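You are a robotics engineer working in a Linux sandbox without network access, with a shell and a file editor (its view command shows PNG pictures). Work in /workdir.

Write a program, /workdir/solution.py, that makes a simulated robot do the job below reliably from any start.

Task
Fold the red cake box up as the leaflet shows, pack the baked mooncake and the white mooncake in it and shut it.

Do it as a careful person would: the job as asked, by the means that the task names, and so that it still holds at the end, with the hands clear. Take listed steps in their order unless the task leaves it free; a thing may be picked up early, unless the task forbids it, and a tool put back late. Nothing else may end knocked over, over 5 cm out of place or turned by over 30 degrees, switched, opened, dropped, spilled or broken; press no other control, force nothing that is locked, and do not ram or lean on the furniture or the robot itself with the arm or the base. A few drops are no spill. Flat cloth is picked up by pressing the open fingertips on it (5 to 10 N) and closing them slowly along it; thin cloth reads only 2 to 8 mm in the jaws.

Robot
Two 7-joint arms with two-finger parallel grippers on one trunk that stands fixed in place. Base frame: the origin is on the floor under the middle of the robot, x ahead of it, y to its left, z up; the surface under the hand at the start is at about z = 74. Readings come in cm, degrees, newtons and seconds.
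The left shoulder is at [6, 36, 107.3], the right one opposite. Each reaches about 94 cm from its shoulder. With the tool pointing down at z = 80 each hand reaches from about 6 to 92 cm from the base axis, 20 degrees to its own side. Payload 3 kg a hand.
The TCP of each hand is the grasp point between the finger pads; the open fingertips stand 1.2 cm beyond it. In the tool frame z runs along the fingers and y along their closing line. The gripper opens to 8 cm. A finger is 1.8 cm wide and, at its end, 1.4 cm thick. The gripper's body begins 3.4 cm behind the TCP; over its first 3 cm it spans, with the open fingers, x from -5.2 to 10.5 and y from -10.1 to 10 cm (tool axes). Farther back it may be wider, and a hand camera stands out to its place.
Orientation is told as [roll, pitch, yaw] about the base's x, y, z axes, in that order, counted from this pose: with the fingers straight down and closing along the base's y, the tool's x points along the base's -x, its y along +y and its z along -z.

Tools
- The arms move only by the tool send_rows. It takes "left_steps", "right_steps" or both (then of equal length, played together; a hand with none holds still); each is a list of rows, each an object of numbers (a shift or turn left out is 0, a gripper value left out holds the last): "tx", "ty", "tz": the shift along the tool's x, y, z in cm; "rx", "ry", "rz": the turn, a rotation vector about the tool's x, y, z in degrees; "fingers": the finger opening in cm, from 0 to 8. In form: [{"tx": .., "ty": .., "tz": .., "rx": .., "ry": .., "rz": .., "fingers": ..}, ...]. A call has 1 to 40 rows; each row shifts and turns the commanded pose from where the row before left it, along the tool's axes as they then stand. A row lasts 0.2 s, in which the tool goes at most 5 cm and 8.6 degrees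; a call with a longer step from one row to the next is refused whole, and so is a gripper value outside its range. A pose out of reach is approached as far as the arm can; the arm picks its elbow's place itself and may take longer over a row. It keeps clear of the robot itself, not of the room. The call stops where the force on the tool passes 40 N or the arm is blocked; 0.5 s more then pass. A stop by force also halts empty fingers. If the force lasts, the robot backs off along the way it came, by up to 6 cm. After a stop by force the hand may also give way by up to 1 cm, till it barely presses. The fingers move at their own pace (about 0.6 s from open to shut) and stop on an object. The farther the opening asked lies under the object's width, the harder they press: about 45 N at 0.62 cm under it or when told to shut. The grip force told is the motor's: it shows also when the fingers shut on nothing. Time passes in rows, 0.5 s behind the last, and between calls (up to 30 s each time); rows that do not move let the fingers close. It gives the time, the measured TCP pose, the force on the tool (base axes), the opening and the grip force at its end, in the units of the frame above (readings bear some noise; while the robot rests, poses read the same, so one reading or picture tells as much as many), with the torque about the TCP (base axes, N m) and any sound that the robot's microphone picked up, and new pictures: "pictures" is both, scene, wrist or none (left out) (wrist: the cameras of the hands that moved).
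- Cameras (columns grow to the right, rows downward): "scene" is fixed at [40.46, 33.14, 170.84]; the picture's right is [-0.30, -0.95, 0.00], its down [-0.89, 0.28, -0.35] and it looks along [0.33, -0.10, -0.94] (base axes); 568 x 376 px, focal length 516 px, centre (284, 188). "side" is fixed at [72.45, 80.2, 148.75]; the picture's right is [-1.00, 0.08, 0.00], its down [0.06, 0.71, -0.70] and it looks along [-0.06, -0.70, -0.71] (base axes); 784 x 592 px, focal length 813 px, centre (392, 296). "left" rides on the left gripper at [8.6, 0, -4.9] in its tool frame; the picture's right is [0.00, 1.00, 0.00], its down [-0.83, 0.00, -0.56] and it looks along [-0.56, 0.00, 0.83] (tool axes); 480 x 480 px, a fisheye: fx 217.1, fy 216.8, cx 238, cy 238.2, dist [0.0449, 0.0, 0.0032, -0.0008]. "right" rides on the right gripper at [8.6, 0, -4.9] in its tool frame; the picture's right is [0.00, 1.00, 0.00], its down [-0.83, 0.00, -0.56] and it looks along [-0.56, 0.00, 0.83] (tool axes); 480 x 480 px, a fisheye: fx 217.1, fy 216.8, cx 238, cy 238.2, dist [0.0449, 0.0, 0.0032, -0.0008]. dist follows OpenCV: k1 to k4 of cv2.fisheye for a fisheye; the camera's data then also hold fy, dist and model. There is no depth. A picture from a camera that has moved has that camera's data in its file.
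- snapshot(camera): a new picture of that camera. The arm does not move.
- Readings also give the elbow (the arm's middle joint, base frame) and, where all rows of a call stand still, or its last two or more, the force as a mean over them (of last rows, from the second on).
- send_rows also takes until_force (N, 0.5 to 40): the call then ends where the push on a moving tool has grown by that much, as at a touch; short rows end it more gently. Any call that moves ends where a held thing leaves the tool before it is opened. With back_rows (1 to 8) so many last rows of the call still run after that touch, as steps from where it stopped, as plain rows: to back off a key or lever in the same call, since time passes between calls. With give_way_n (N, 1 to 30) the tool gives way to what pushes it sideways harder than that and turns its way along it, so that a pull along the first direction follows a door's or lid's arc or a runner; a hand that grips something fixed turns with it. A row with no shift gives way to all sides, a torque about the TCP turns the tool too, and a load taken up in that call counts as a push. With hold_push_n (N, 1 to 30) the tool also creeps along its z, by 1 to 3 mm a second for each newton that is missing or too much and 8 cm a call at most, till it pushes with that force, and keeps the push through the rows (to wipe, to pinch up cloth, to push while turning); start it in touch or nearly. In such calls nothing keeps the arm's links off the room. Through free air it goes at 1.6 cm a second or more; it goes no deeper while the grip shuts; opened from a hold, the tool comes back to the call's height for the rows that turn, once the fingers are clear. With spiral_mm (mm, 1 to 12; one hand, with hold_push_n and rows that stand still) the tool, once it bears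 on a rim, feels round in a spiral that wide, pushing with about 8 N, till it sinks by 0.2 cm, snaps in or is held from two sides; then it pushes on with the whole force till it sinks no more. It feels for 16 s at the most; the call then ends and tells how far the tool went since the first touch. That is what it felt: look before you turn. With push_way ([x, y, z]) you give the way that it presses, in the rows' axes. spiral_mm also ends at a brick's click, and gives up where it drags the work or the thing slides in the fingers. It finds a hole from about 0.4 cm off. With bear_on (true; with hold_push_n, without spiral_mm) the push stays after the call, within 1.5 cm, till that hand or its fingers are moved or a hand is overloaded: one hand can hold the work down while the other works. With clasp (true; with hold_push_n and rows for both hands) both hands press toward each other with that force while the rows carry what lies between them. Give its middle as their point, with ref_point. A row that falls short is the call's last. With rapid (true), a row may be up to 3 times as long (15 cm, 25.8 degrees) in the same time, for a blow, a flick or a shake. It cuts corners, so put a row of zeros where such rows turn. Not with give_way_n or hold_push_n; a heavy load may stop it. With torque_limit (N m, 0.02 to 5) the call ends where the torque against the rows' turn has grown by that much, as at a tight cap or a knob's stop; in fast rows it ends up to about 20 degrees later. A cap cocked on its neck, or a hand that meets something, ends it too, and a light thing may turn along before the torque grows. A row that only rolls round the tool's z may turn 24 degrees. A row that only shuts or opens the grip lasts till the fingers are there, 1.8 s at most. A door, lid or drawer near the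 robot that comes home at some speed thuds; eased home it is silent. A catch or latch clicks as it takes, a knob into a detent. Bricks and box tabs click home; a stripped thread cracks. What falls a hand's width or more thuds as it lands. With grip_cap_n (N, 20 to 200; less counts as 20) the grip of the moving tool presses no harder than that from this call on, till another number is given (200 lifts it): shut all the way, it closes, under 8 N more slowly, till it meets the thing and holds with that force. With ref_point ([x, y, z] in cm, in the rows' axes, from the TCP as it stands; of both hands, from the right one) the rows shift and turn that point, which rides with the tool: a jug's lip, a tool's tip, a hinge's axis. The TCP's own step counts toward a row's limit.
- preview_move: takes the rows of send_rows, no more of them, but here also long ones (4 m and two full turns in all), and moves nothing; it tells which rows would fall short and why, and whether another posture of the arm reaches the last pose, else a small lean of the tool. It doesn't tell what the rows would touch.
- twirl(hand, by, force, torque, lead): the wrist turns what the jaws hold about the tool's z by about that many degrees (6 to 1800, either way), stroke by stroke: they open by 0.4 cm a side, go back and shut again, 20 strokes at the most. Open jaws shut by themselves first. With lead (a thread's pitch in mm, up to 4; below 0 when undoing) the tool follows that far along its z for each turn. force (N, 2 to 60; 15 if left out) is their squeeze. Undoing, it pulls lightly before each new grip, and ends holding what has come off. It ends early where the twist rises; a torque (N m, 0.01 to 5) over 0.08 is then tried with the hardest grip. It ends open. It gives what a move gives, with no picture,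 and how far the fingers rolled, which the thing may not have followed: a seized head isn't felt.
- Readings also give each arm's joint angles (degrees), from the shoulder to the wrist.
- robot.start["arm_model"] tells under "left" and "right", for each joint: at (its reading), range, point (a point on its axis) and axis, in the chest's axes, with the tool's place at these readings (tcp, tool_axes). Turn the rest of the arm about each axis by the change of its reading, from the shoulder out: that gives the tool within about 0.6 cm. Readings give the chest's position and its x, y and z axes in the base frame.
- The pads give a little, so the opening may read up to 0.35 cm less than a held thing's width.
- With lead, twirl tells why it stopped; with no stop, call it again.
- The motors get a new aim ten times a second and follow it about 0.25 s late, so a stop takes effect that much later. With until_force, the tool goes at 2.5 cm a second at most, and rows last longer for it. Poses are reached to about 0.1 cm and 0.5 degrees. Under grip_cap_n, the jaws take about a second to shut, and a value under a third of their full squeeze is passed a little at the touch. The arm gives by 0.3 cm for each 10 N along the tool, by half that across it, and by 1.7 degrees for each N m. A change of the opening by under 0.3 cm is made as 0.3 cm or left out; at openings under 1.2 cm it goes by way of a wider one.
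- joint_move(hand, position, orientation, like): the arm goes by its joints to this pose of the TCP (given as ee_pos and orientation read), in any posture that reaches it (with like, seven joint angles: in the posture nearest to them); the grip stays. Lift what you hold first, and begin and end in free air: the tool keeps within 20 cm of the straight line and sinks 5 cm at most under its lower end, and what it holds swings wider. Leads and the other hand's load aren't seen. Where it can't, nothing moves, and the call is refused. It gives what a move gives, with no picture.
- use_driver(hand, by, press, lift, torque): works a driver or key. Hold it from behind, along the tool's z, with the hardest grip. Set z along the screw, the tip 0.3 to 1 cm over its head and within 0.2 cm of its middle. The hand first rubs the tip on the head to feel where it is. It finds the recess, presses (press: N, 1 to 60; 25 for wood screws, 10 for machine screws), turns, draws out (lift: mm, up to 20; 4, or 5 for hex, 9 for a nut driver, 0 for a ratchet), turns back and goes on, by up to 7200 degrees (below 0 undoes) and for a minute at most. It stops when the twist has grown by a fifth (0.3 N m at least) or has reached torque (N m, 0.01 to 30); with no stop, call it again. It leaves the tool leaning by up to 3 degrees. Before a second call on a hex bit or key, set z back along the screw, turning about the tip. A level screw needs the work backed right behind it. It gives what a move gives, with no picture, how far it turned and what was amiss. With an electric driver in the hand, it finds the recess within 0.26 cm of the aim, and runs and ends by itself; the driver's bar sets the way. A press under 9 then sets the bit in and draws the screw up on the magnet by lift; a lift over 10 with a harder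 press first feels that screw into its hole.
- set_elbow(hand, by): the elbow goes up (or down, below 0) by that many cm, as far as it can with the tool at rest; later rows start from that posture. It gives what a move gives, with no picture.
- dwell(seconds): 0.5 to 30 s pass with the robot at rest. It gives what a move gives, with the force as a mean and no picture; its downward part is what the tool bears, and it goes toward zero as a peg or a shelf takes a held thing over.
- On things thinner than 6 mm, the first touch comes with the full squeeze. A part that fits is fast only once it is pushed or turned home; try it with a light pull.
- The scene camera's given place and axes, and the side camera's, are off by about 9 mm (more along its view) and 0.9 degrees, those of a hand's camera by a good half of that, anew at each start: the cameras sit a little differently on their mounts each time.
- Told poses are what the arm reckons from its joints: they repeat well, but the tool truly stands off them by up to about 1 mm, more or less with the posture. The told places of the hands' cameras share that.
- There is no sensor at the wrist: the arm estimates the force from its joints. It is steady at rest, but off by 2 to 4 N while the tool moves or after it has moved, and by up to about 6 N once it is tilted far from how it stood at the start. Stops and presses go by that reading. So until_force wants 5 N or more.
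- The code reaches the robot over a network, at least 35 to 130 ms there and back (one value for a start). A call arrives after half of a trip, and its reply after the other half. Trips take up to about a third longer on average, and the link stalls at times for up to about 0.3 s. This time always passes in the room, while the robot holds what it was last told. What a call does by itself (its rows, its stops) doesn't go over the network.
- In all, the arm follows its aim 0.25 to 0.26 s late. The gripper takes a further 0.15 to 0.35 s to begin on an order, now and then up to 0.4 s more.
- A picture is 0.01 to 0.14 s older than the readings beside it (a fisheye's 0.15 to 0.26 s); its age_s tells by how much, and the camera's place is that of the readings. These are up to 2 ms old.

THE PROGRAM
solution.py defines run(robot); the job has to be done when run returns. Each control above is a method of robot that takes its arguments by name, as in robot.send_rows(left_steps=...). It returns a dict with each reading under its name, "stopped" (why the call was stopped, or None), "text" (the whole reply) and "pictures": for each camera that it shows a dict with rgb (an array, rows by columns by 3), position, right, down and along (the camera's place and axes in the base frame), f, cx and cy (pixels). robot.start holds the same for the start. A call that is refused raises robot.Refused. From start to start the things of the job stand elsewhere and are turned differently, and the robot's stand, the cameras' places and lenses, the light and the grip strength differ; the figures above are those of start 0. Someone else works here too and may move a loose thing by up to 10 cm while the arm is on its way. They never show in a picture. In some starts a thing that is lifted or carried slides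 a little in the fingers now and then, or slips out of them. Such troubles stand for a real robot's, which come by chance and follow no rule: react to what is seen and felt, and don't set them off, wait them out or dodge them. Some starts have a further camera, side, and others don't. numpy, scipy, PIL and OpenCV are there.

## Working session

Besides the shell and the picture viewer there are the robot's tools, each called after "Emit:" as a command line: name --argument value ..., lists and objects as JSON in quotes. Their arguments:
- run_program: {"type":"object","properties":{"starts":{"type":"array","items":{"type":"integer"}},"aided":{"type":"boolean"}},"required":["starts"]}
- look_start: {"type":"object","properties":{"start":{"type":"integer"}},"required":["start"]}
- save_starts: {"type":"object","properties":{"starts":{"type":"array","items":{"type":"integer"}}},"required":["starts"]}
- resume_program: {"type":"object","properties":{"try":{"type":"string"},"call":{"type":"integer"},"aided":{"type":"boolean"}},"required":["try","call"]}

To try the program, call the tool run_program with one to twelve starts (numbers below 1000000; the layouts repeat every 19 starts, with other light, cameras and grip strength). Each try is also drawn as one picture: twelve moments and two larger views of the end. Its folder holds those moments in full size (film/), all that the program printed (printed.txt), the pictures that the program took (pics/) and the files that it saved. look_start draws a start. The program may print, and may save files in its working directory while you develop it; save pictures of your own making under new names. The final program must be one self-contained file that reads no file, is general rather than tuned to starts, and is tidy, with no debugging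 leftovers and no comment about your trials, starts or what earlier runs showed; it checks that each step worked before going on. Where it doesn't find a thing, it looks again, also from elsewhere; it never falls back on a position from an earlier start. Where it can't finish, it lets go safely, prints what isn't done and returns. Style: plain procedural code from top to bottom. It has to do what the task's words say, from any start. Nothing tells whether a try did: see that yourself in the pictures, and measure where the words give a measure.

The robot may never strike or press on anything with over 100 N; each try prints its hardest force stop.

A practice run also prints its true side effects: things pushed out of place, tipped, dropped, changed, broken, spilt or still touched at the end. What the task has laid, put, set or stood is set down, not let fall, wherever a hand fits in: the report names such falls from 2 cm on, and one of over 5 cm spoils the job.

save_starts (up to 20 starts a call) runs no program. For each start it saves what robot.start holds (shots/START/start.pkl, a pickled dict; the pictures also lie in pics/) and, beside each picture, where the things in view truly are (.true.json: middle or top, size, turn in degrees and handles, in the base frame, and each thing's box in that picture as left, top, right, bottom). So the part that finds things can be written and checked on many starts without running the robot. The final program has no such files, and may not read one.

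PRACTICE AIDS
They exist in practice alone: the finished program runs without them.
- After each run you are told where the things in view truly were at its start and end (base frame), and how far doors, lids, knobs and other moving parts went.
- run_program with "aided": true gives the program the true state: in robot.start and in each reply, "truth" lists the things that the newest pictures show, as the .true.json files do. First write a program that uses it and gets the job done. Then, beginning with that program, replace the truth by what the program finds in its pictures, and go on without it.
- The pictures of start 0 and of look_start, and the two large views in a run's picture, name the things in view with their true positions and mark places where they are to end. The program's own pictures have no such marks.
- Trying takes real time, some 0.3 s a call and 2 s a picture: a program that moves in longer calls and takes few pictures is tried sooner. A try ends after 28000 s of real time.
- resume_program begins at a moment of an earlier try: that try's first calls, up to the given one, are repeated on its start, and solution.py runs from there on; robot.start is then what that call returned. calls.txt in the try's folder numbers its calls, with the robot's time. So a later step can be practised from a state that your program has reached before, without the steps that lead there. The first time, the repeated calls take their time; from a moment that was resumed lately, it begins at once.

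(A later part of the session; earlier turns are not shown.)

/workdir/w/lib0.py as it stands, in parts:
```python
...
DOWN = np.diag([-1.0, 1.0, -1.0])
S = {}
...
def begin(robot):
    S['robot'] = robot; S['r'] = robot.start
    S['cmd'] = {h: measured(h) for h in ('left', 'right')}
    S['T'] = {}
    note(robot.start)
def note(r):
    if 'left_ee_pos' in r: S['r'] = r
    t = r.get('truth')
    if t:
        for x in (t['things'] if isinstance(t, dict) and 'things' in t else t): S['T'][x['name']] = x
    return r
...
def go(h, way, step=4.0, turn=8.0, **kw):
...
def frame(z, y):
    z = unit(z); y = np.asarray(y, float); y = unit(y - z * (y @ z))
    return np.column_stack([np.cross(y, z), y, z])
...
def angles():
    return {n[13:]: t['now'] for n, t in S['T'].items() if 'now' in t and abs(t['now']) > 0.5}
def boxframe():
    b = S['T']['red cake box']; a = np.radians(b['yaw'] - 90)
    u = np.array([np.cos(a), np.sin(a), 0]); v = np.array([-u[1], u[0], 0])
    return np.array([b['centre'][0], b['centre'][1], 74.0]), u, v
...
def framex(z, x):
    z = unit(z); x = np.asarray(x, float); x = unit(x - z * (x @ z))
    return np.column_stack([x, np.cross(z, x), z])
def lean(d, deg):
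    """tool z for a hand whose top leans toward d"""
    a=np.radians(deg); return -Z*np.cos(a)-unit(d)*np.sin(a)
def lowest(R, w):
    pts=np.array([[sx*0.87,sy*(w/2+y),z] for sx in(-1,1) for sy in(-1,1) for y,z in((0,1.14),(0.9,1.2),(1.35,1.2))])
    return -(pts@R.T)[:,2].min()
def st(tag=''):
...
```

Emit:
run_program --starts '[14]' --aided true

```text
start 14: the program ran to its end; ended at 106 s after 45 calls; force stops 0; side effects: cake box is still touched; picture: runs/005_start14/film.png
truly, at the start (base frame, cm): red cake box middle [57.8, -19.3, 74.1], turned 93.0 degrees; baked mooncake middle [88.3, -30.0, 76.1], turned -90.0 degrees; red cake box inside top [57.6, -19.3, 74.3], turned 93.0 degrees; white mooncake middle [91.4, -21.6, 76.1], turned -90.0 degrees; cake box leaflet middle [60.3, -53.8, 87.3], turned 169.0 degrees; red cake box left back ear middle [49.4, -30.9, 74.1], turned to 0.0 degrees (shut 90.0, open 0.0); red cake box right back ear middle [48.1, -8.8, 74.1], turned to 0.0 degrees (shut 90.0, open 0.0); red cake box left side middle [58.4, -30.4, 74.1], turned to 0.0 degrees (shut 90.0, open 0.0); red cake box left lid wing middle [40.5, -30.3, 74.1], turned to 0.0 degrees (shut 90.0, open 0.0); red cake box right side middle [57.2, -8.3, 74.1], turned to -0.0 degrees (shut 90.0, open 0.0); red cake box right lid wing middle [39.3, -10.4, 74.1], turned to 0.0 degrees (shut 90.0, open 0.0); red cake box left front ear middle [67.7, -29.8, 74.1], turned to -0.0 degrees (shut 90.0, open 0.0); red cake box right front ear middle [66.4, -7.7, 74.1], turned to -0.0 degrees (shut 90.0, open 0.0); red cake box back wall middle [48.7, -19.8, 74.1], turned to -0.0 degrees (shut 90.0, open 0.0); red cake box lid middle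 [40.2, -20.3, 74.1], turned to -0.0 degrees (shut 90.0, open 0.0); red cake box lid flap middle [32.1, -20.8, 74.1], turned to 0.0 degrees (shut 90.0, open 0.0)
truly, at the end (base frame, cm): red cake box middle [57.9, -18.1, 74.1], turned 94.0 degrees; baked mooncake middle [88.3, -30.0, 76.1], turned -90.0 degrees; red cake box inside top [57.8, -18.1, 74.3], turned 94.0 degrees; white mooncake middle [91.4, -21.6, 76.1], turned -90.0 degrees; red cake box right side middle [57.1, -7.0, 74.2], turned to 1.2 degrees (shut 90.0, open 0.0); red cake box left side middle [58.8, -29.1, 74.2], turned to 1.2 degrees (shut 90.0, open 0.0); red cake box back wall middle [48.9, -18.8, 74.1], turned to 0.0 degrees (shut 90.0, open 0.0); red cake box front wall middle [67.0, -17.4, 74.2], turned to 0.1 degrees (shut 90.0, open 0.0); red cake box right back ear middle [48.1, -7.8, 74.2], turned to 0.2 degrees (shut 90.0, open 0.0); red cake box left back ear middle [49.8, -29.8, 74.2], turned to 0.0 degrees (shut 90.0, open 0.0); red cake box right front ear middle [66.3, -6.3, 74.2], turned to 0.0 degrees (shut 90.0, open 0.0); red cake box left front ear middle [68.0, -28.4, 74.2], turned to 0.0 degrees (shut 90.0, open 0.0); red cake box wall top middle [69.7, -17.2, 74.2], turned to -0.0 degrees (shut 90.0, open 0.0); red cake box inner wall middle [72.4, -17.0, 74.2], turned to -0.0 degrees (shut 90.0, open 0.0); red cake box lid middle [40.4, -19.4, 74.1], turned to -0.0 degrees (shut 90.0, open 0.0); red cake box left lid wing middle [40.8, -29.4, 74.2], turned to 0.1 degrees (shut 90.0, open 0.0)
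truly, parts that move: red cake box left back ear turns from 90 (shut) to 0 (open) degrees: 0 at the start, 0 to 0 on the way, 0 at the end; red cake box right back ear turns from 90 (shut) to 0 (open) degrees: 0 at the start, 0 to 0.2 on the way, 0.2 at the end; red cake box left side turns from 90 (shut) to 0 (open) degrees: 0 at the start, 0 to 1.2 on the way, 1.2 at the end; red cake box left lid wing turns from 90 (shut) to 0 (open) degrees: 0 at the start, 0 to 0.1 on the way, 0.1 at the end; red cake box right side turns from 90 (shut) to 0 (open) degrees: -0 at the start, -0.1 to 10.5 on the way, 1.2 at the end; red cake box right lid wing turns from 90 (shut) to 0 (open) degrees: 0 at the start, 0 to 0 on the way, 0 at the end; red cake box left front ear turns from 90 (shut) to 0 (open) degrees: -0 at the start, -0 to -0 on the way, 0 at the end; red cake box right front ear turns from 90 (shut) to 0 (open) degrees: -0 at the start, -0 to -0 on the way, 0 at the end
0 g 0 |r -0.00 -5.07 1.65 F -0.5 -5.2 12.0 w 7.97 g 0 |box 0.1 -0.8 0.1 y95 t0 ls=1 rs=2
rel  |l -0.08 16.96 1.54 F -0.8 0.7 -0.1 w 6.00 g 0 |r -0.01 -4.95 1.63 F -0.2 -2.8 12.0 w 7.97 g 0 |box 0.1 -0.7 0.1 y95 t0 ls=1 rs=1
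push |l -0.09 12.36 2.53 F 0.3 0.6 -0.8 w 6.00 g 0 |r -0.02 -4.95 1.63 F -0.5 -3.0 11.6 w 7.97 g 0 |box 0.1 -0.7 0.1 y95 t0 ls=1 rs=1
rel  |l -0.09 17.01 2.61 F 1.3 0.6 -0.4 w 6.00 g 0 |r -0.02 -4.95 1.63 F -1.2 -3.2 12.4 w 7.97 g 0 |box 0.1 -0.7 0.1 y95 t0 ls=1 rs=1
push |l -0.07 11.35 3.57 F 0.8 0.7 -0.8 w 6.00 g 0 |r -0.02 -4.93 1.63 F -0.2 -2.5 11.6 w 7.97 g 0 |box 0.1 -0.7 0.1 y94 t0 ls=1 rs=1
rel  |l -0.11 16.42 3.57 F -1.4 1.3 0.6 w 6.00 g 0 |r -0.02 -4.93 1.63 F -0.5 -2.3 11.9 w 7.97 g 0 |box 0.1 -0.7 0.1 y94 t0 ls=1 rs=1
push |l -0.10 10.34 4.03 F 0.4 1.6 0.0 w 6.00 g 0 |r -0.02 -4.92 1.63 F -0.3 -2.3 11.5 w 7.97 g 0 |box 0.1 -0.7 0.1 y94 t0 ls=1 rs=1
rel  |l -0.08 15.33 4.07 F -0.0 0.6 -2.0 w 6.00 g 0 |r -0.02 -4.92 1.63 F -0.5 -2.6 11.6 w 7.97 g 0 |box 0.1 -0.7 0.1 y94 t0 ls=1 rs=1
later |l -0.06 15.34 4.05 F 0.0 1.2 -2.1 w 6.00 g 0 |r -0.02 -4.91 1.63 F -0.2 -2.1 11.4 w 7.97 g 0 |box 0.1 -0.6 0.1 y94 t0 ls=1 rs=1
push |l -0.09 9.33 4.02 F 1.0 1.3 -0.8 w 6.00 g 0 |r -0.02 -4.90 1.63 F -0.0 -1.7 11.4 w 7.97 g 0 |box 0.1 -0.6 0.1 y94 t0 ls=1 rs=1
rel  |l -0.09 14.36 4.00 F 0.5 1.3 0.1 w 6.00 g 0 |r -0.02 -4.90 1.63 F -0.1 -2.1 11.4 w 7.97 g 0 |box 0.1 -0.6 0.1 y94 t0 ls=1 rs=1
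later |l -0.09 14.33 4.01 F 0.5 1.4 0.1 w 6.00 g 0 |r -0.01 -4.90 1.63 F -0.1 -1.6 11.4 w 7.97 g 0 |box 0.1 -0.6 0.1 y94 t0 ls=1 rs=1
push |l -0.09 8.31 4.06 F 0.7 0.5 -0.2 w 6.00 g 0 |r -0.01 -4.89 1.63 F -0.0 -1.4 11.3 w 7.97 g 0 |box 0.1 -0.6 0.1 y94 t0 ls=1 rs=1
rel  |l -0.06 13.34 4.07 F 1.6 0.7 -1.4 w 6.00 g 0 |r -0.01 -4.89 1.63 F -0.4 -1.8 11.8 w 7.97 g 0 |box 0.1 -0.6 0.1 y94 t0 ls=1 rs=1
later |l -0.06 13.36 4.08 F 1.7 1.0 -1.3 w 6.00 g 0 |r -0.01 -4.88 1.63 F -0.1 -1.4 11.4 w 7.99 g 0 |box 0.1 -0.6 0.1 y94 t0 ls=1 rs=1
push |l -0.08 7.35 3.63 F 0.8 1.0 -0.6 w 6.00 g 0 |r -0.01 -4.88 1.63 F 0.0 -1.1 11.5 w 7.99 g 0 |box 0.1 -0.6 0.1 y94 t0 ls=1 rs=1
rel  |l -0.04 12.42 3.66 F 0.7 1.0 -0.9 w 6.00 g 0 |r -0.01 -4.88 1.63 F -0.4 -1.4 11.9 w 7.99 g 0 |box 0.1 -0.6 0.1 y94 t0 ls=1 rs=1
later |l -0.06 12.39 3.63 F 0.6 1.2 -0.9 w 6.00 g 0 |r -0.00 -4.87 1.63 F 0.0 -0.9 11.6 w 7.99 g 0 |box 0.1 -0.6 0.1 y94 t0 ls=1 rs=1
later |l -0.09 15.03 4.02 F -0.1 1.9 -0.8 w 6.00 g 0 |r -0.01 -4.85 1.64 F 0.1 -0.4 11.5 w 7.99 g 0 |box 0.1 -0.6 0.1 y94 t0 ls=1 rs=1
```

```bash
cd /workdir; head -18 $(ls -d runs/*/ | tail -1)printed.txt
```

```text
press |l -5.47 44.63 26.01 F 0.5 -0.4 -0.5 w 8.00 g 0 |r 0.01 -6.06 1.65 F -0.4 0.5 5.0 w 7.97 g 0 |box 0.0 0.0 0.1 y93 t0 
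drag |l -5.47 44.62 26.01 F 0.6 -0.5 -0.6 w 8.00 g 0 |r 0.07 -3.13 1.65 F -2.1 -3.3 11.8 w 8.00 g 0 |box -0.0 1.8 0.1 y95 t0 
hold |l -5.49 44.62 26.02 F 0.7 -0.4 -0.4 w 8.00 g 0 |r 0.08 -3.08 1.63 F -2.5 -2.5 11.2 w 8.00 g 0 |box -0.0 1.8 0.1 y95 t0 
 |l -0.01 16.96 -0.94 F -0.1 0.5 0.7 w 6.00 g 0 |r -0.07 -4.86 1.63 F -0.3 -1.1 11.2 w 8.00 g 0 |box 0.0 0.0 0.1 y95 t0 
 |l -0.01 13.62 -0.96 F -1.1 7.8 -0.9 w 6.01 g 0 |r -0.07 -4.89 1.63 F 0.8 -1.7 9.6 w 7.99 g 0 |box 0.0 0.0 0.1 y95 t0 rs=1
push |l -0.03 13.54 -0.08 F -0.8 7.2 -1.6 w 6.02 g 1 |r -0.08 -4.95 1.65 F 0.8 -2.5 10.4 w 7.99 g 0 |box 0.0 0.0 0.2 y95 t1 ls=1 rs=9
rel  |l -0.06 16.99 0.11 F 0.4 2.2 0.2 w 6.00 g 0 |r -0.09 -4.94 1.62 F -1.2 -3.6 12.1 w 8.00 g 0 |box 0.0 0.0 0.1 y95 t0 ls=1 rs=1
push |l -0.06 13.48 0.49 F 1.0 3.6 -2.8 w 6.00 g 0 |r -0.06 -5.00 1.69 F -2.2 -4.5 13.3 w 7.99 g 0 |box 0.1 -0.3 0.3 y95 t1 ls=1 rs=10
rel  |l -0.07 17.04 0.65 F 2.4 1.6 -0.8 w 6.00 g 0 |r -0.04 -4.97 1.64 F -1.6 -3.7 11.5 w 8.00 g 0 |box 0.1 -0.2 0.1 y95 t0 ls=1 rs=1
push |l 0.08 13.81 0.96 F -0.9 9.6 -0.4 w 6.00 g 0 |r 0.02 -5.11 1.62 F -0.4 -6.6 11.5 w 8.00 g 0 |box 0.1 -0.8 0.1 y95 t0 ls=1 rs=2
rel  |l -0.06 16.99 1.10 F -0.1 1.0 -0.2 w 6.00 g 0 |r 0.01 -4.98 1.65 F -0.5 -3.3 11.0 w 7.99 g 0 |box 0.1 -0.7 0.1 y95 t0 ls=1 rs=1
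push |l 0.05 13.33 1.49 F 0.1 10.8 0.8 w 6.00 g 0 |r -0.00 -5.07 1.65 F -0.5 -5.2 12.0 w 7.97 g 0 |box 0.1 -0.8 0.1 y95 t0 ls=1 rs=2
rel  |l -0.08 16.96 1.54 F -0.8 0.7 -0.1 w 6.00 g 0 |r -0.01 -4.95 1.63 F -0.2 -2.8 12.0 w 7.97 g 0 |box 0.1 -0.7 0.1 y95 t0 ls=1 rs=1
push |l -0.09 12.36 2.53 F 0.3 0.6 -0.8 w 6.00 g 0 |r -0.02 -4.95 1.63 F -0.5 -3.0 11.6 w 7.97 g 0 |box 0.1 -0.7 0.1 y95 t0 ls=1 rs=1
rel  |l -0.09 17.01 2.61 F 1.3 0.6 -0.4 w 6.00 g 0 |r -0.02 -4.95 1.63 F -1.2 -3.2 12.4 w 7.97 g 0 |box 0.1 -0.7 0.1 y95 t0 ls=1 rs=1
push |l -0.07 11.35 3.57 F 0.8 0.7 -0.8 w 6.00 g 0 |r -0.02 -4.93 1.63 F -0.2 -2.5 11.6 w 7.97 g 0 |box 0.1 -0.7 0.1 y94 t0 ls=1 rs=1
rel  |l -0.11 16.42 3.57 F -1.4 1.3 0.6 w 6.00 g 0 |r -0.02 -4.93 1.63 F -0.5 -2.3 11.9 w 7.97 g 0 |box 0.1 -0.7 0.1 y94 t0 ls=1 rs=1
push |l -0.10 10.34 4.03 F 0.4 1.6 0.0 w 6.00 g 0 |r -0.02 -4.92 1.63 F -0.3 -2.3 11.5 w 7.97 g 0 |box 0.1 -0.7 0.1 y94 t0 ls=1 rs=1
```

```bash
cd /workdir
cat > w/e4.py <<'E'
def run(robot):
    begin(robot)
    S['B']=c,u,v=boxframe()
    P=lambda a,b,z: c+a*u+b*v+z*Z
    go('left',[([50,25,100],DOWN)])
    go('right',[([50,-47,108],DOWN),([52,-22,108],DOWN)])
    RR=framex(-Z,v); h=lowest(RR,8)
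    go('right',[(P(0,-12,28),RR,8.0),(P(0,-15.2,h+1),RR,8.0)])
    go('right',[(P(0,-15.2,h+0.0),RR,8.0),(P(0,-10.5,h+0.0),RR,8.0),(P(0,-11.5,h+1.0),RR,8.0)],step=0.4); st('push')
    go('right',[(P(0,-12,30),RR,8.0),(P(-10,-25,36),RR,8.0)])
    S['B']=c,u,v=boxframe()
    def at(a,r=3.2):
        d=v*np.cos(np.radians(a))+Z*np.sin(np.radians(a))
        return P(0,8.65,0.15)+r*d, framex(-d,-u)
    p,R=at(0,9)
    go('left',[(p+15*Z,R,3.0),(p,R,3.0)]); st()
    go('left',[at(0)],step=1); st()
    now=0
    for a in [20,35,50,70,90,110,125,140]:
        go('left',[at(now)+(0.0,)]*4,grip_cap_n=20); st('grip')
        go('left',[at(x) for x in np.linspace(now,a,12)[1:]]); st('at %d'%a); print('     tq %.2f'%(np.array(S['r']['left_wrist_torque'])@u))
        go('left',[at(a,4.5)+(7.0,)]*6+[at(a,7)]); st('rel')
        note(robot.dwell(seconds=3)); print('    later',angles())
        now=angles().get('right side',0)
        go('left',[at(now,7)+(3.0,),at(now)],step=1)
    note(robot.dwell(seconds=25)); st('later')
    robot.snapshot(camera='side')
E
cat w/lib0.py w/e4.py > solution.py
```

```text
(no output)
```

Emit:
run_program --starts '[14]' --aided true

```text
start 14: the program ran to its end; ended at 156 s after 49 calls; force stops 0; side effects: none; picture: runs/006_start14/film.png
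truly, at the start (base frame, cm): red cake box middle [57.8, -19.3, 74.1], turned 93.0 degrees; baked mooncake middle [88.3, -30.0, 76.1], turned -90.0 degrees; red cake box inside top [57.6, -19.3, 74.3], turned 93.0 degrees; white mooncake middle [91.4, -21.6, 76.1], turned -90.0 degrees; cake box leaflet middle [60.3, -53.8, 87.3], turned 169.0 degrees; red cake box left back ear middle [49.4, -30.9, 74.1], turned to 0.0 degrees (shut 90.0, open 0.0); red cake box right back ear middle [48.1, -8.8, 74.1], turned to 0.0 degrees (shut 90.0, open 0.0); red cake box left side middle [58.4, -30.4, 74.1], turned to 0.0 degrees (shut 90.0, open 0.0); red cake box left lid wing middle [40.5, -30.3, 74.1], turned to 0.0 degrees (shut 90.0, open 0.0); red cake box right side middle [57.2, -8.3, 74.1], turned to -0.0 degrees (shut 90.0, open 0.0); red cake box right lid wing middle [39.3, -10.4, 74.1], turned to 0.0 degrees (shut 90.0, open 0.0); red cake box left front ear middle [67.7, -29.8, 74.1], turned to -0.0 degrees (shut 90.0, open 0.0); red cake box right front ear middle [66.4, -7.7, 74.1], turned to -0.0 degrees (shut 90.0, open 0.0); red cake box back wall middle [48.7, -19.8, 74.1], turned to -0.0 degrees (shut 90.0, open 0.0); red cake box lid middle [40.2, -20.3, 74.1], turned to -0.0 degrees (shut 90.0, open 0.0); red cake box lid flap middle [32.1, -20.8, 74.1], turned to 0.0 degrees (shut 90.0, open 0.0)
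truly, at the end (base frame, cm): red cake box middle [56.7, -27.8, 74.2], turned 87.0 degrees; baked mooncake middle [88.3, -30.0, 76.1], turned -90.0 degrees; red cake box inside top [56.5, -27.8, 74.3], turned 87.0 degrees; white mooncake middle [91.4, -21.6, 76.1], turned -90.0 degrees; red cake box right side middle [57.2, -16.9, 75.1], turned to 22.4 degrees (shut 90.0, open 0.0); red cake box right back ear middle [48.2, -16.6, 75.1], turned to 0.6 degrees (shut 90.0, open 0.0); red cake box right front ear middle [66.4, -17.4, 75.1], turned to 0.8 degrees (shut 90.0, open 0.0); red cake box right lid wing middle [39.2, -17.0, 74.2], turned to 1.4 degrees (shut 90.0, open 0.0); red cake box back wall middle [47.6, -27.4, 74.1], turned to -0.0 degrees (shut 90.0, open 0.0); red cake box front wall middle [65.8, -28.2, 74.2], turned to 0.8 degrees (shut 90.0, open 0.0); red cake box wall top middle [68.5, -28.3, 74.2], turned to 0.0 degrees (shut 90.0, open 0.0); cake box leaflet middle [60.3, -53.8, 87.3], turned 169.0 degrees; red cake box inner wall middle [71.2, -28.4, 74.3], turned to 0.0 degrees (shut 90.0, open 0.0); red cake box lid middle [39.1, -27.0, 74.2], turned to 0.0 degrees (shut 90.0, open 0.0); red cake box lid flap middle [31.0, -26.7, 74.2], turned to -0.0 degrees (shut 90.0, open 0.0); red cake box left back ear middle [47.2, -38.4, 74.2], turned to 0.7 degrees (shut 90.0, open 0.0)
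truly, parts that move: red cake box left back ear turns from 90 (shut) to 0 (open) degrees: 0 at the start, 0 to 0.9 on the way, 0.7 at the end; red cake box right back ear turns from 90 (shut) to 0 (open) degrees: 0 at the start, -0.1 to 0.6 on the way, 0.6 at the end; red cake box left side turns from 90 (shut) to 0 (open) degrees: 0 at the start, 0 to 2.5 on the way, 1.1 at the end; red cake box left lid wing turns from 90 (shut) to 0 (open) degrees: 0 at the start, 0 to 0 on the way, -0 at the end; red cake box right side turns from 90 (shut) to 0 (open) degrees: -0 at the start, -0 to 87.9 on the way, 22.4 at the end; red cake box right lid wing turns from 90 (shut) to 0 (open) degrees: 0 at the start, 0 to 1.4 on the way, 1.4 at the end; red cake box left front ear turns from 90 (shut) to 0 (open) degrees: -0 at the start, -0 to 0.3 on the way, 0.2 at the end; red cake box right front ear turns from 90 (shut) to 0 (open) degrees: -0 at the start, -0.1 to 0.8 on the way, 0.8 at the end
|l -0.05 11.07 6.68 F 1.0 0.3 -2.2 w 6.98 g 0 |r -9.88 -28.90 35.97 F 0.2 -0.0 -0.2 w 8.00 g 0 |box -0.4 0.5 0.2 y93 t0 lbe=1 ls=1 rs=30
    later {'left back ear': 0.8, 'left side': 1.3, 'right side': 29.9}
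grip |l 0.03 11.43 1.74 F 0.3 1.0 -0.1 w 0.29 g 22 |r -9.90 -28.90 35.97 F 0.9 0.1 -1.3 w 8.00 g 0 |box -0.4 0.3 0.3 y93 t1 lbe=1 ls=1 rs=29
at 90 |l -0.01 8.77 3.38 F 0.4 0.4 -1.1 w 0.29 g 22 |r -9.91 -28.90 35.97 F 0.7 0.1 -0.7 w 8.00 g 0 |box -0.4 0.1 0.4 y93 t1 lbe=1 ls=1 rs=88
     tq -0.20
rel |l -0.01 8.74 7.17 F -0.7 1.6 0.0 w 6.96 g 0 |r -9.90 -28.89 35.97 F -1.1 0.4 -0.6 w 8.00 g 0 |box -0.4 -2.0 0.2 y91 t0 lbe=1 ls=1 rs=42
    later {'left back ear': 0.8, 'left side': 1.3, 'right side': 42.4}
grip |l 0.00 11.09 2.28 F 0.2 1.0 -0.5 w 0.00 g 17 |r -9.90 -28.90 35.97 F 0.6 0.6 0.7 w 8.00 g 0 |box -0.5 -3.8 0.2 y91 t0 lbe=1 ls=1 rs=32
at 110 |l -0.04 7.71 3.17 F 0.4 0.7 -0.6 w 0.00 g 18 |r -9.91 -28.91 35.97 F 0.4 0.8 0.2 w 8.00 g 0 |box -0.9 -6.4 0.2 y89 t0 lbe=1 ls=1 rs=33
     tq -0.02
rel |l -0.04 6.41 6.67 F -0.1 0.2 -1.6 w 6.98 g 0 |r -9.90 -28.90 35.97 F 0.3 0.6 0.2 w 8.00 g 0 |box -1.8 -10.5 0.2 y85 t0 lbe=1 ls=1 rs=32
    later {'left back ear': 0.8, 'left side': 1.1, 'right side': 31.8}
grip |l 0.00 11.51 1.84 F 0.1 2.0 -0.6 w 0.00 g 17 |r -9.90 -28.90 35.97 F -0.9 0.7 0.3 w 8.00 g 0 |box -1.8 -10.5 0.2 y85 t0 lbe=1 ls=1 rs=32
at 125 |l 0.00 6.75 2.80 F -0.8 -0.5 -1.6 w 0.00 g 17 |r -9.91 -28.90 35.97 F -0.6 0.9 -0.9 w 8.00 g 0 |box -1.8 -10.5 0.1 y85 t0 lbe=1 ls=1 rs=32
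     tq 0.24
rel |l -0.02 4.64 5.82 F -0.4 0.0 -1.9 w 7.03 g 0 |r -9.90 -28.90 35.97 F -0.8 0.8 -0.7 w 8.00 g 0 |box -2.2 -12.6 0.2 y83 t0 lbe=1 ls=1 rs=32
    later {'left back ear': 0.8, 'left side': 1.1, 'right side': 31.8}
grip |l 0.03 11.39 1.80 F 1.1 1.5 -0.7 w 0.00 g 16 |r -9.91 -28.90 35.97 F 0.4 0.4 0.1 w 8.00 g 0 |box -2.2 -12.6 0.2 y83 t0 lbe=1 ls=1 rs=32
at 140 |l 0.62 5.61 3.51 F -8.1 10.1 24.2 w 0.00 g 16 |r -9.93 -28.87 36.01 F -0.3 1.3 -0.9 w 8.00 g 0 |box -2.1 -13.2 1.2 y82 t7 bw=2 fw=2 lbe=1 ls=1 l=1 rlw=1 rs=7
     tq -1.99
rel |l 0.28 6.02 4.05 F 3.9 -0.8 22.2 w 6.64 g 0 |r -9.93 -28.91 35.98 F -0.7 0.8 0.0 w 8.00 g 0 |box -2.1 -13.0 0.2 y82 t0 fw=1 lbe=1 ls=1 rlw=1 rs=10
    later {'left back ear': 0.8, 'left side': 1.1, 'right side': 10.1, 'right lid wing': 1.2, 'front wall': 0.9}
later |l -0.26 14.55 -2.20 F 1.1 2.2 -0.8 w 3.04 g 0 |r -9.90 -28.93 35.96 F 0.1 -0.3 -0.1 w 8.00 g 0 |box -1.4 -12.2 0.2 y87 t0 fw=1 lbe=1 ls=1 rbe=1 rfe=1 rlw=1 rs=22
```

```bash
cd /workdir; head -6 $(ls -d runs/*/ | tail -1)printed.txt
```

```text
push |l -5.45 44.62 26.00 F -0.4 0.6 -1.6 w 8.00 g 0 |r 0.04 -11.64 2.18 F 1.9 -0.4 0.1 w 8.00 g 0 |box -0.1 3.8 0.2 y93 t0 
 |l -0.03 17.65 0.19 F -0.8 1.7 -0.7 w 2.97 g 0 |r -9.90 -28.89 35.98 F -0.1 1.1 -0.5 w 8.00 g 0 |box 0.0 0.0 0.2 y93 t0 
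 |l -0.01 11.80 0.20 F 0.3 2.0 0.3 w 2.97 g 0 |r -9.88 -28.88 35.97 F -0.0 1.2 -0.6 w 8.00 g 0 |box 0.0 0.0 0.2 y93 t0 
grip |l -0.02 11.81 0.19 F 0.3 2.1 0.3 w 0.29 g 22 |r -9.88 -28.88 35.97 F -0.0 1.1 -0.6 w 8.00 g 0 |box 0.0 0.0 0.2 y93 t0 
at 20 |l 0.00 11.71 1.27 F 2.5 2.7 0.4 w 0.29 g 22 |r -9.88 -28.89 35.97 F -0.2 0.8 -0.1 w 8.00 g 0 |box 0.0 0.0 0.2 y93 t0 ls=1 rs=18
     tq 0.11
```

```bash
cd /workdir; sed -n 7,22p runs/006_start14/printed.txt | sed 's/|r [^|]*//'
```

```text
rel |l -0.03 15.22 2.56 F -0.0 1.0 -0.2 w 6.95 g 0 |box 0.1 1.5 0.2 y94 t0 ls=1 rs=3
    later {'left side': 1.0, 'right side': 3.0}
grip |l 0.01 11.86 0.28 F -1.1 1.2 0.3 w 0.29 g 23 |box 0.2 1.6 0.2 y94 t0 ls=1 rs=3
at 35 |l 0.03 11.31 2.01 F 1.2 1.0 0.3 w 0.29 g 22 |box 0.2 1.3 0.7 y94 t3 bw=1 ls=2 rs=31
     tq -0.02
rel |l -0.05 14.41 4.15 F -1.0 2.0 -0.4 w 7.00 g 0 |box 0.2 2.9 0.3 y95 t1 ls=1 rs=10
    later {'left side': 1.3, 'right side': 10.2}
grip |l -0.00 11.84 0.71 F 0.7 1.7 0.5 w 0.29 g 22 |box -0.0 1.7 0.3 y95 t1 ls=1 rs=9
at 50 |l 0.06 10.73 2.55 F 0.6 0.4 -0.9 w 0.29 g 22 |box 0.1 1.1 0.9 y94 t4 bw=1 lbe=1 ls=2 rs=45
     tq -0.12
rel |l -0.06 13.15 5.42 F 1.1 -0.2 -0.8 w 6.98 g 0 |box 0.2 3.9 1.3 y97 t5 lbe=1 ls=2 rs=19
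    later {'left back ear': 0.9, 'left side': 1.6, 'right side': 19.1}
grip |l 0.00 11.68 1.17 F 1.8 2.1 -0.9 w 0.29 g 22 |box -0.2 1.7 0.5 y94 t2 lbe=1 ls=1 rs=17
at 70 |l 0.01 9.78 3.20 F 0.6 0.4 0.2 w 0.29 g 22 |box -0.4 0.6 1.1 y93 t5 bw=1 lbe=1 ls=2 rs=65
     tq -0.01
rel |l -0.05 11.07 6.68 F 1.0 0.3 -2.2 w 6.98 g 0 |box -0.4 0.5 0.2 y93 t0 lbe=1 ls=1 rs=30
```

```bash
cd /workdir
cat > w/e5.py <<'E'
def run(robot):
    begin(robot)
    S['B']=c,u,v=boxframe()
    P=lambda a,b,z: c+a*u+b*v+z*Z
    go('left',[([50,25,100],DOWN)])
    go('right',[([50,-47,108],DOWN),([52,-22,108],DOWN)])
    RR=framex(-Z,v); h=lowest(RR,8)
    go('right',[(P(0,-12,28),RR,8.0),(P(0,-15.2,h+1),RR,8.0)])
    go('right',[(P(0,-15.2,h+0.0),RR,8.0),(P(0,-10.5,h+0.0),RR,8.0),(P(0,-11.5,h+1.0),RR,8.0)],step=0.4)
    go('right',[(P(0,-12,30),RR,8.0),(P(-10,-25,36),DOWN,8.0)])
    S['B']=c,u,v=boxframe()
    def at(a,r=4.2):
        d=v*np.cos(np.radians(a))+Z*np.sin(np.radians(a))
        return P(0,8.65,0.15)+r*d, framex(-d,-u)
    p,R=at(0,9)
    go('left',[(p+15*Z,R,3.0),(p,R,3.0)])
    go('left',[at(0)],step=1)
    now=0
    for a,back,wait in [(90,42,0),(90,42,0),(90,42,15),(110,54,0)]:
        go('left',[at(now)+(0.0,)]*4,grip_cap_n=20)
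        go('left',[at(x) for x in np.linspace(now,a,16)[1:]]); st('at %d'%a)
        if wait: robot.dwell(seconds=wait)
        go('left',[at(x) for x in np.linspace(a,back,10)[1:]]+[at(back)+(3.0,)]*4); st('rel')
        now=back
    go('left',[at(now,12)])
    S['B']=c,u,v=boxframe()
    RL=framex(lean(v,20),-v)
    go('left',[(P(0,17,12),RL,6.0),(P(0,16,4),RL)])
    RR=framex(lean(-v,15),v); h=lowest(RR,8)+0.3
    go('right',[(P(0,-9,30),RR,8.0),(P(0,-8,h+1),RR,8.0)])
    go('right',[(P(0,-8,h-0.7),RR,8.0)],step=0.3); st('hold')
    def tip(a,r=3.3):
        a=np.radians(a); d=v*np.cos(a)+Z*np.sin(a); n=v*np.sin(a)-Z*np.cos(a)
        pts=np.array([[-.87,0,1.2],[.87,0,1.2]])@RL.T
        k=pts[np.argmin(pts@n)]
        return P(0,8.65,0.15)+r*d+0.15*n-n*(k@n)-d*(pts.mean(0)@d), RL
    for a in [125,140,155,170,178]:
        go('left',[tip(x) for x in np.linspace(75,a,20)]); st('at %d'%a)
        go('left',[tip(x) for x in np.linspace(a,75,14)]+[(P(0,15,4),RL)]); st('rel')
    note(robot.dwell(seconds=25)); st('later')
    robot.snapshot(camera='side')
E
cat w/lib0.py w/e5.py > solution.py
```

```text
(no output)
```

Emit:
run_program --starts '[14]' --aided true

```text
start 14: the program ran to its end; ended at 155 s after 36 calls; force stops 0; side effects: cake box is still touched; picture: runs/007_start14/film.png
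truly, at the start (base frame, cm): red cake box middle [57.8, -19.3, 74.1], turned 93.0 degrees; baked mooncake middle [88.3, -30.0, 76.1], turned -90.0 degrees; red cake box inside top [57.6, -19.3, 74.3], turned 93.0 degrees; white mooncake middle [91.4, -21.6, 76.1], turned -90.0 degrees; cake box leaflet middle [60.3, -53.8, 87.3], turned 169.0 degrees; red cake box left back ear middle [49.4, -30.9, 74.1], turned to 0.0 degrees (shut 90.0, open 0.0); red cake box right back ear middle [48.1, -8.8, 74.1], turned to 0.0 degrees (shut 90.0, open 0.0); red cake box left side middle [58.4, -30.4, 74.1], turned to 0.0 degrees (shut 90.0, open 0.0); red cake box left lid wing middle [40.5, -30.3, 74.1], turned to 0.0 degrees (shut 90.0, open 0.0); red cake box right side middle [57.2, -8.3, 74.1], turned to -0.0 degrees (shut 90.0, open 0.0); red cake box right lid wing middle [39.3, -10.4, 74.1], turned to 0.0 degrees (shut 90.0, open 0.0); red cake box left front ear middle [67.7, -29.8, 74.1], turned to -0.0 degrees (shut 90.0, open 0.0); red cake box right front ear middle [66.4, -7.7, 74.1], turned to -0.0 degrees (shut 90.0, open 0.0); red cake box back wall middle [48.7, -19.8, 74.1], turned to -0.0 degrees (shut 90.0, open 0.0); red cake box lid middle [40.2, -20.3, 74.1], turned to -0.0 degrees (shut 90.0, open 0.0); red cake box lid flap middle [32.1, -20.8, 74.1], turned to 0.0 degrees (shut 90.0, open 0.0)
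truly, at the end (base frame, cm): red cake box middle [57.6, -15.7, 74.1], turned 92.0 degrees; baked mooncake middle [88.3, -30.0, 76.1], turned -90.0 degrees; red cake box inside top [57.5, -15.7, 74.3], turned 92.0 degrees; white mooncake middle [91.4, -21.6, 76.1], turned -90.0 degrees; red cake box left side middle [58.1, -26.7, 74.2], turned to 1.2 degrees (shut 90.0, open 0.0); red cake box right side middle [57.2, -6.8, 76.6], turned to 84.2 degrees (shut 90.0, open 0.0); red cake box left back ear middle [49.1, -27.1, 74.2], turned to 0.5 degrees (shut 90.0, open 0.0); red cake box left front ear middle [67.3, -26.3, 74.2], turned to 0.1 degrees (shut 90.0, open 0.0); red cake box right back ear middle [48.3, -6.7, 76.5], turned to -10.6 degrees (shut 90.0, open 0.0); red cake box right front ear middle [66.4, -5.9, 76.5], turned to -10.6 degrees (shut 90.0, open 0.0); red cake box front wall middle [66.7, -15.3, 74.2], turned to 0.4 degrees (shut 90.0, open 0.0); red cake box back wall middle [48.6, -16.1, 74.2], turned to 0.0 degrees (shut 90.0, open 0.0); red cake box wall top middle [69.4, -15.2, 74.2], turned to -0.0 degrees (shut 90.0, open 0.0); red cake box inner wall middle [72.1, -15.1, 74.2], turned to -0.0 degrees (shut 90.0, open 0.0); red cake box left lid wing middle [40.2, -26.4, 74.2], turned to 1.4 degrees (shut 90.0, open 0.0); red cake box right lid wing middle [39.3, -6.5, 74.2], turned to -0.0 degrees (shut 90.0, open 0.0)
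truly, parts that move: red cake box left back ear turns from 90 (shut) to 0 (open) degrees: 0 at the start, 0 to 0.5 on the way, 0.5 at the end; red cake box right back ear turns from 90 (shut) to 0 (open) degrees: 0 at the start, -27.9 to 0 on the way, -10.6 at the end; red cake box left side turns from 90 (shut) to 0 (open) degrees: 0 at the start, 0 to 10.7 on the way, 1.2 at the end; red cake box left lid wing turns from 90 (shut) to 0 (open) degrees: 0 at the start, 0 to 1.5 on the way, 1.4 at the end; red cake box right side turns from 90 (shut) to 0 (open) degrees: -0 at the start, -0 to 146.9 on the way, 84.2 at the end; red cake box right lid wing turns from 90 (shut) to 0 (open) degrees: 0 at the start, 0 to 0 on the way, -0 at the end; red cake box left front ear turns from 90 (shut) to 0 (open) degrees: -0 at the start, -0 to 0.2 on the way, 0.1 at the end; red cake box right front ear turns from 90 (shut) to 0 (open) degrees: -0 at the start, -27.9 to -0 on the way, -10.6 at the end
ls=1 rs=89
rel |l 0.02 11.84 2.91 F 0.8 2.3 -0.9 w 2.95 g 0 |r -10.00 -28.88 36.01 F 0.7 0.4 0.4 w 8.00 g 0 |box -0.2 -0.1 0.2 y93 t0 ls=1 rs=41
at 90 |l 0.02 8.71 4.41 F 0.5 0.3 3.0 w 0.25 g 22 |r -10.00 -28.87 36.01 F 0.8 0.5 0.6 w 8.00 g 0 |box -0.1 0.0 0.1 y93 t0 ls=1 rs=89
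rel |l 0.05 11.80 2.84 F 0.3 1.3 -1.1 w 2.95 g 0 |r -9.99 -28.88 36.00 F 0.2 0.2 0.6 w 8.00 g 0 |box -0.3 -0.2 0.2 y92 t0 ls=1 rs=41
at 110 |l 0.03 7.33 4.15 F 0.9 0.6 3.5 w 0.25 g 23 |r -10.01 -28.88 36.02 F -0.6 0.4 0.2 w 8.00 g 0 |box -0.2 0.1 0.1 y93 t0 ls=1 rs=110
rel |l 0.04 11.25 3.49 F 0.6 1.5 -0.5 w 2.95 g 0 |r -10.00 -28.88 36.00 F 1.1 0.5 -1.0 w 8.00 g 0 |box -0.3 0.1 0.2 y93 t0 ls=1 rs=53
hold |l 0.02 16.14 3.92 F 0.5 -0.5 0.7 w 5.95 g 0 |r 0.12 -8.02 1.68 F -4.6 1.3 15.7 w 8.00 g 0 |box 0.0 0.0 0.1 y93 t0 ls=1 rs=53
at 125 |l 0.31 8.94 4.29 F -0.2 21.9 2.0 w 5.96 g 0 |r 0.35 -8.82 1.69 F 0.1 -13.7 14.6 w 8.00 g 0 |box 0.3 -1.0 1.7 y93 t11 bw=3 fw=2 llw=1 ls=11 rs=65
rel |l -0.02 15.16 3.92 F 2.4 -0.1 -1.6 w 5.95 g 0 |r 0.36 -8.31 1.69 F 1.6 -4.5 12.7 w 8.00 g 0 |box 0.3 -0.4 0.1 y93 t0 fw=1 llw=2 ls=1 rs=57
at 140 |l 0.06 7.07 3.68 F 0.2 5.9 1.2 w 5.95 g 0 |r 0.36 -8.28 1.69 F 1.8 -4.0 12.7 w 8.00 g 0 |box 0.3 -0.4 0.1 y93 t0 llw=2 ls=1 rbe=-1 rfe=-1 rs=135
rel |l 0.03 15.06 3.93 F 1.5 2.1 -0.7 w 5.95 g 0 |r 0.35 -8.27 1.69 F 1.4 -3.9 12.7 w 8.00 g 0 |box 0.3 -0.4 0.1 y93 t0 llw=2 ls=1 rbe=-1 rfe=-1 rs=69
at 155 |l 0.18 6.68 3.38 F -2.9 13.3 12.9 w 6.00 g 1 |r 0.36 -8.34 1.67 F 2.1 -5.2 12.1 w 8.00 g 0 |box 0.4 -0.4 0.1 y92 t0 llw=2 ls=1 rbe=-14 rfe=-14 rs=142
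rel |l 0.03 15.14 3.89 F 1.0 -0.1 -0.5 w 5.95 g 0 |r 0.36 -8.29 1.69 F 0.5 -3.8 14.0 w 8.00 g 0 |box 0.3 -0.4 0.1 y93 t0 llw=2 ls=1 rbe=-2 rfe=-2 rs=77
at 170 |l 0.29 6.44 3.20 F -5.8 19.2 20.6 w 6.04 g 2 |r 0.38 -8.43 1.65 F 3.3 -5.9 12.4 w 8.00 g 0 |box 0.4 -0.5 0.1 y92 t0 llw=2 ls=1 rbe=-23 rfe=-23 rs=145
rel |l 0.02 15.20 3.92 F 2.0 1.0 -0.5 w 5.95 g 0 |r 0.33 -8.32 1.67 F 0.6 -4.1 14.7 w 7.99 g 0 |box 0.3 -0.4 0.1 y93 t0 llw=1 ls=1 rbe=-8 rfe=-8 rs=82
at 178 |l 0.30 6.37 3.07 F -7.2 20.6 24.4 w 6.06 g 2 |r 0.40 -8.45 1.63 F 2.7 -7.2 12.4 w 7.99 g 0 |box 0.5 -0.5 0.1 y92 t0 llw=1 ls=1 rbe=-28 rfe=-28 rs=147
rel |l 0.06 15.23 3.93 F 1.4 0.5 -2.3 w 5.95 g 0 |r 0.37 -8.32 1.66 F 0.3 -4.7 15.0 w 7.97 g 0 |box 0.3 -0.4 0.1 y93 t0 llw=1 ls=1 rbe=-11 rfe=-11 rs=84
later |l 0.03 15.19 3.92 F 1.2 0.3 -2.2 w 5.95 g 0 |r 0.35 -8.20 1.65 F 0.2 -2.3 15.0 w 7.97 g 0 |box 0.3 -0.3 0.1 y92 t0 llw=1 ls=1 rbe=-11 rfe=-11 rs=84
```

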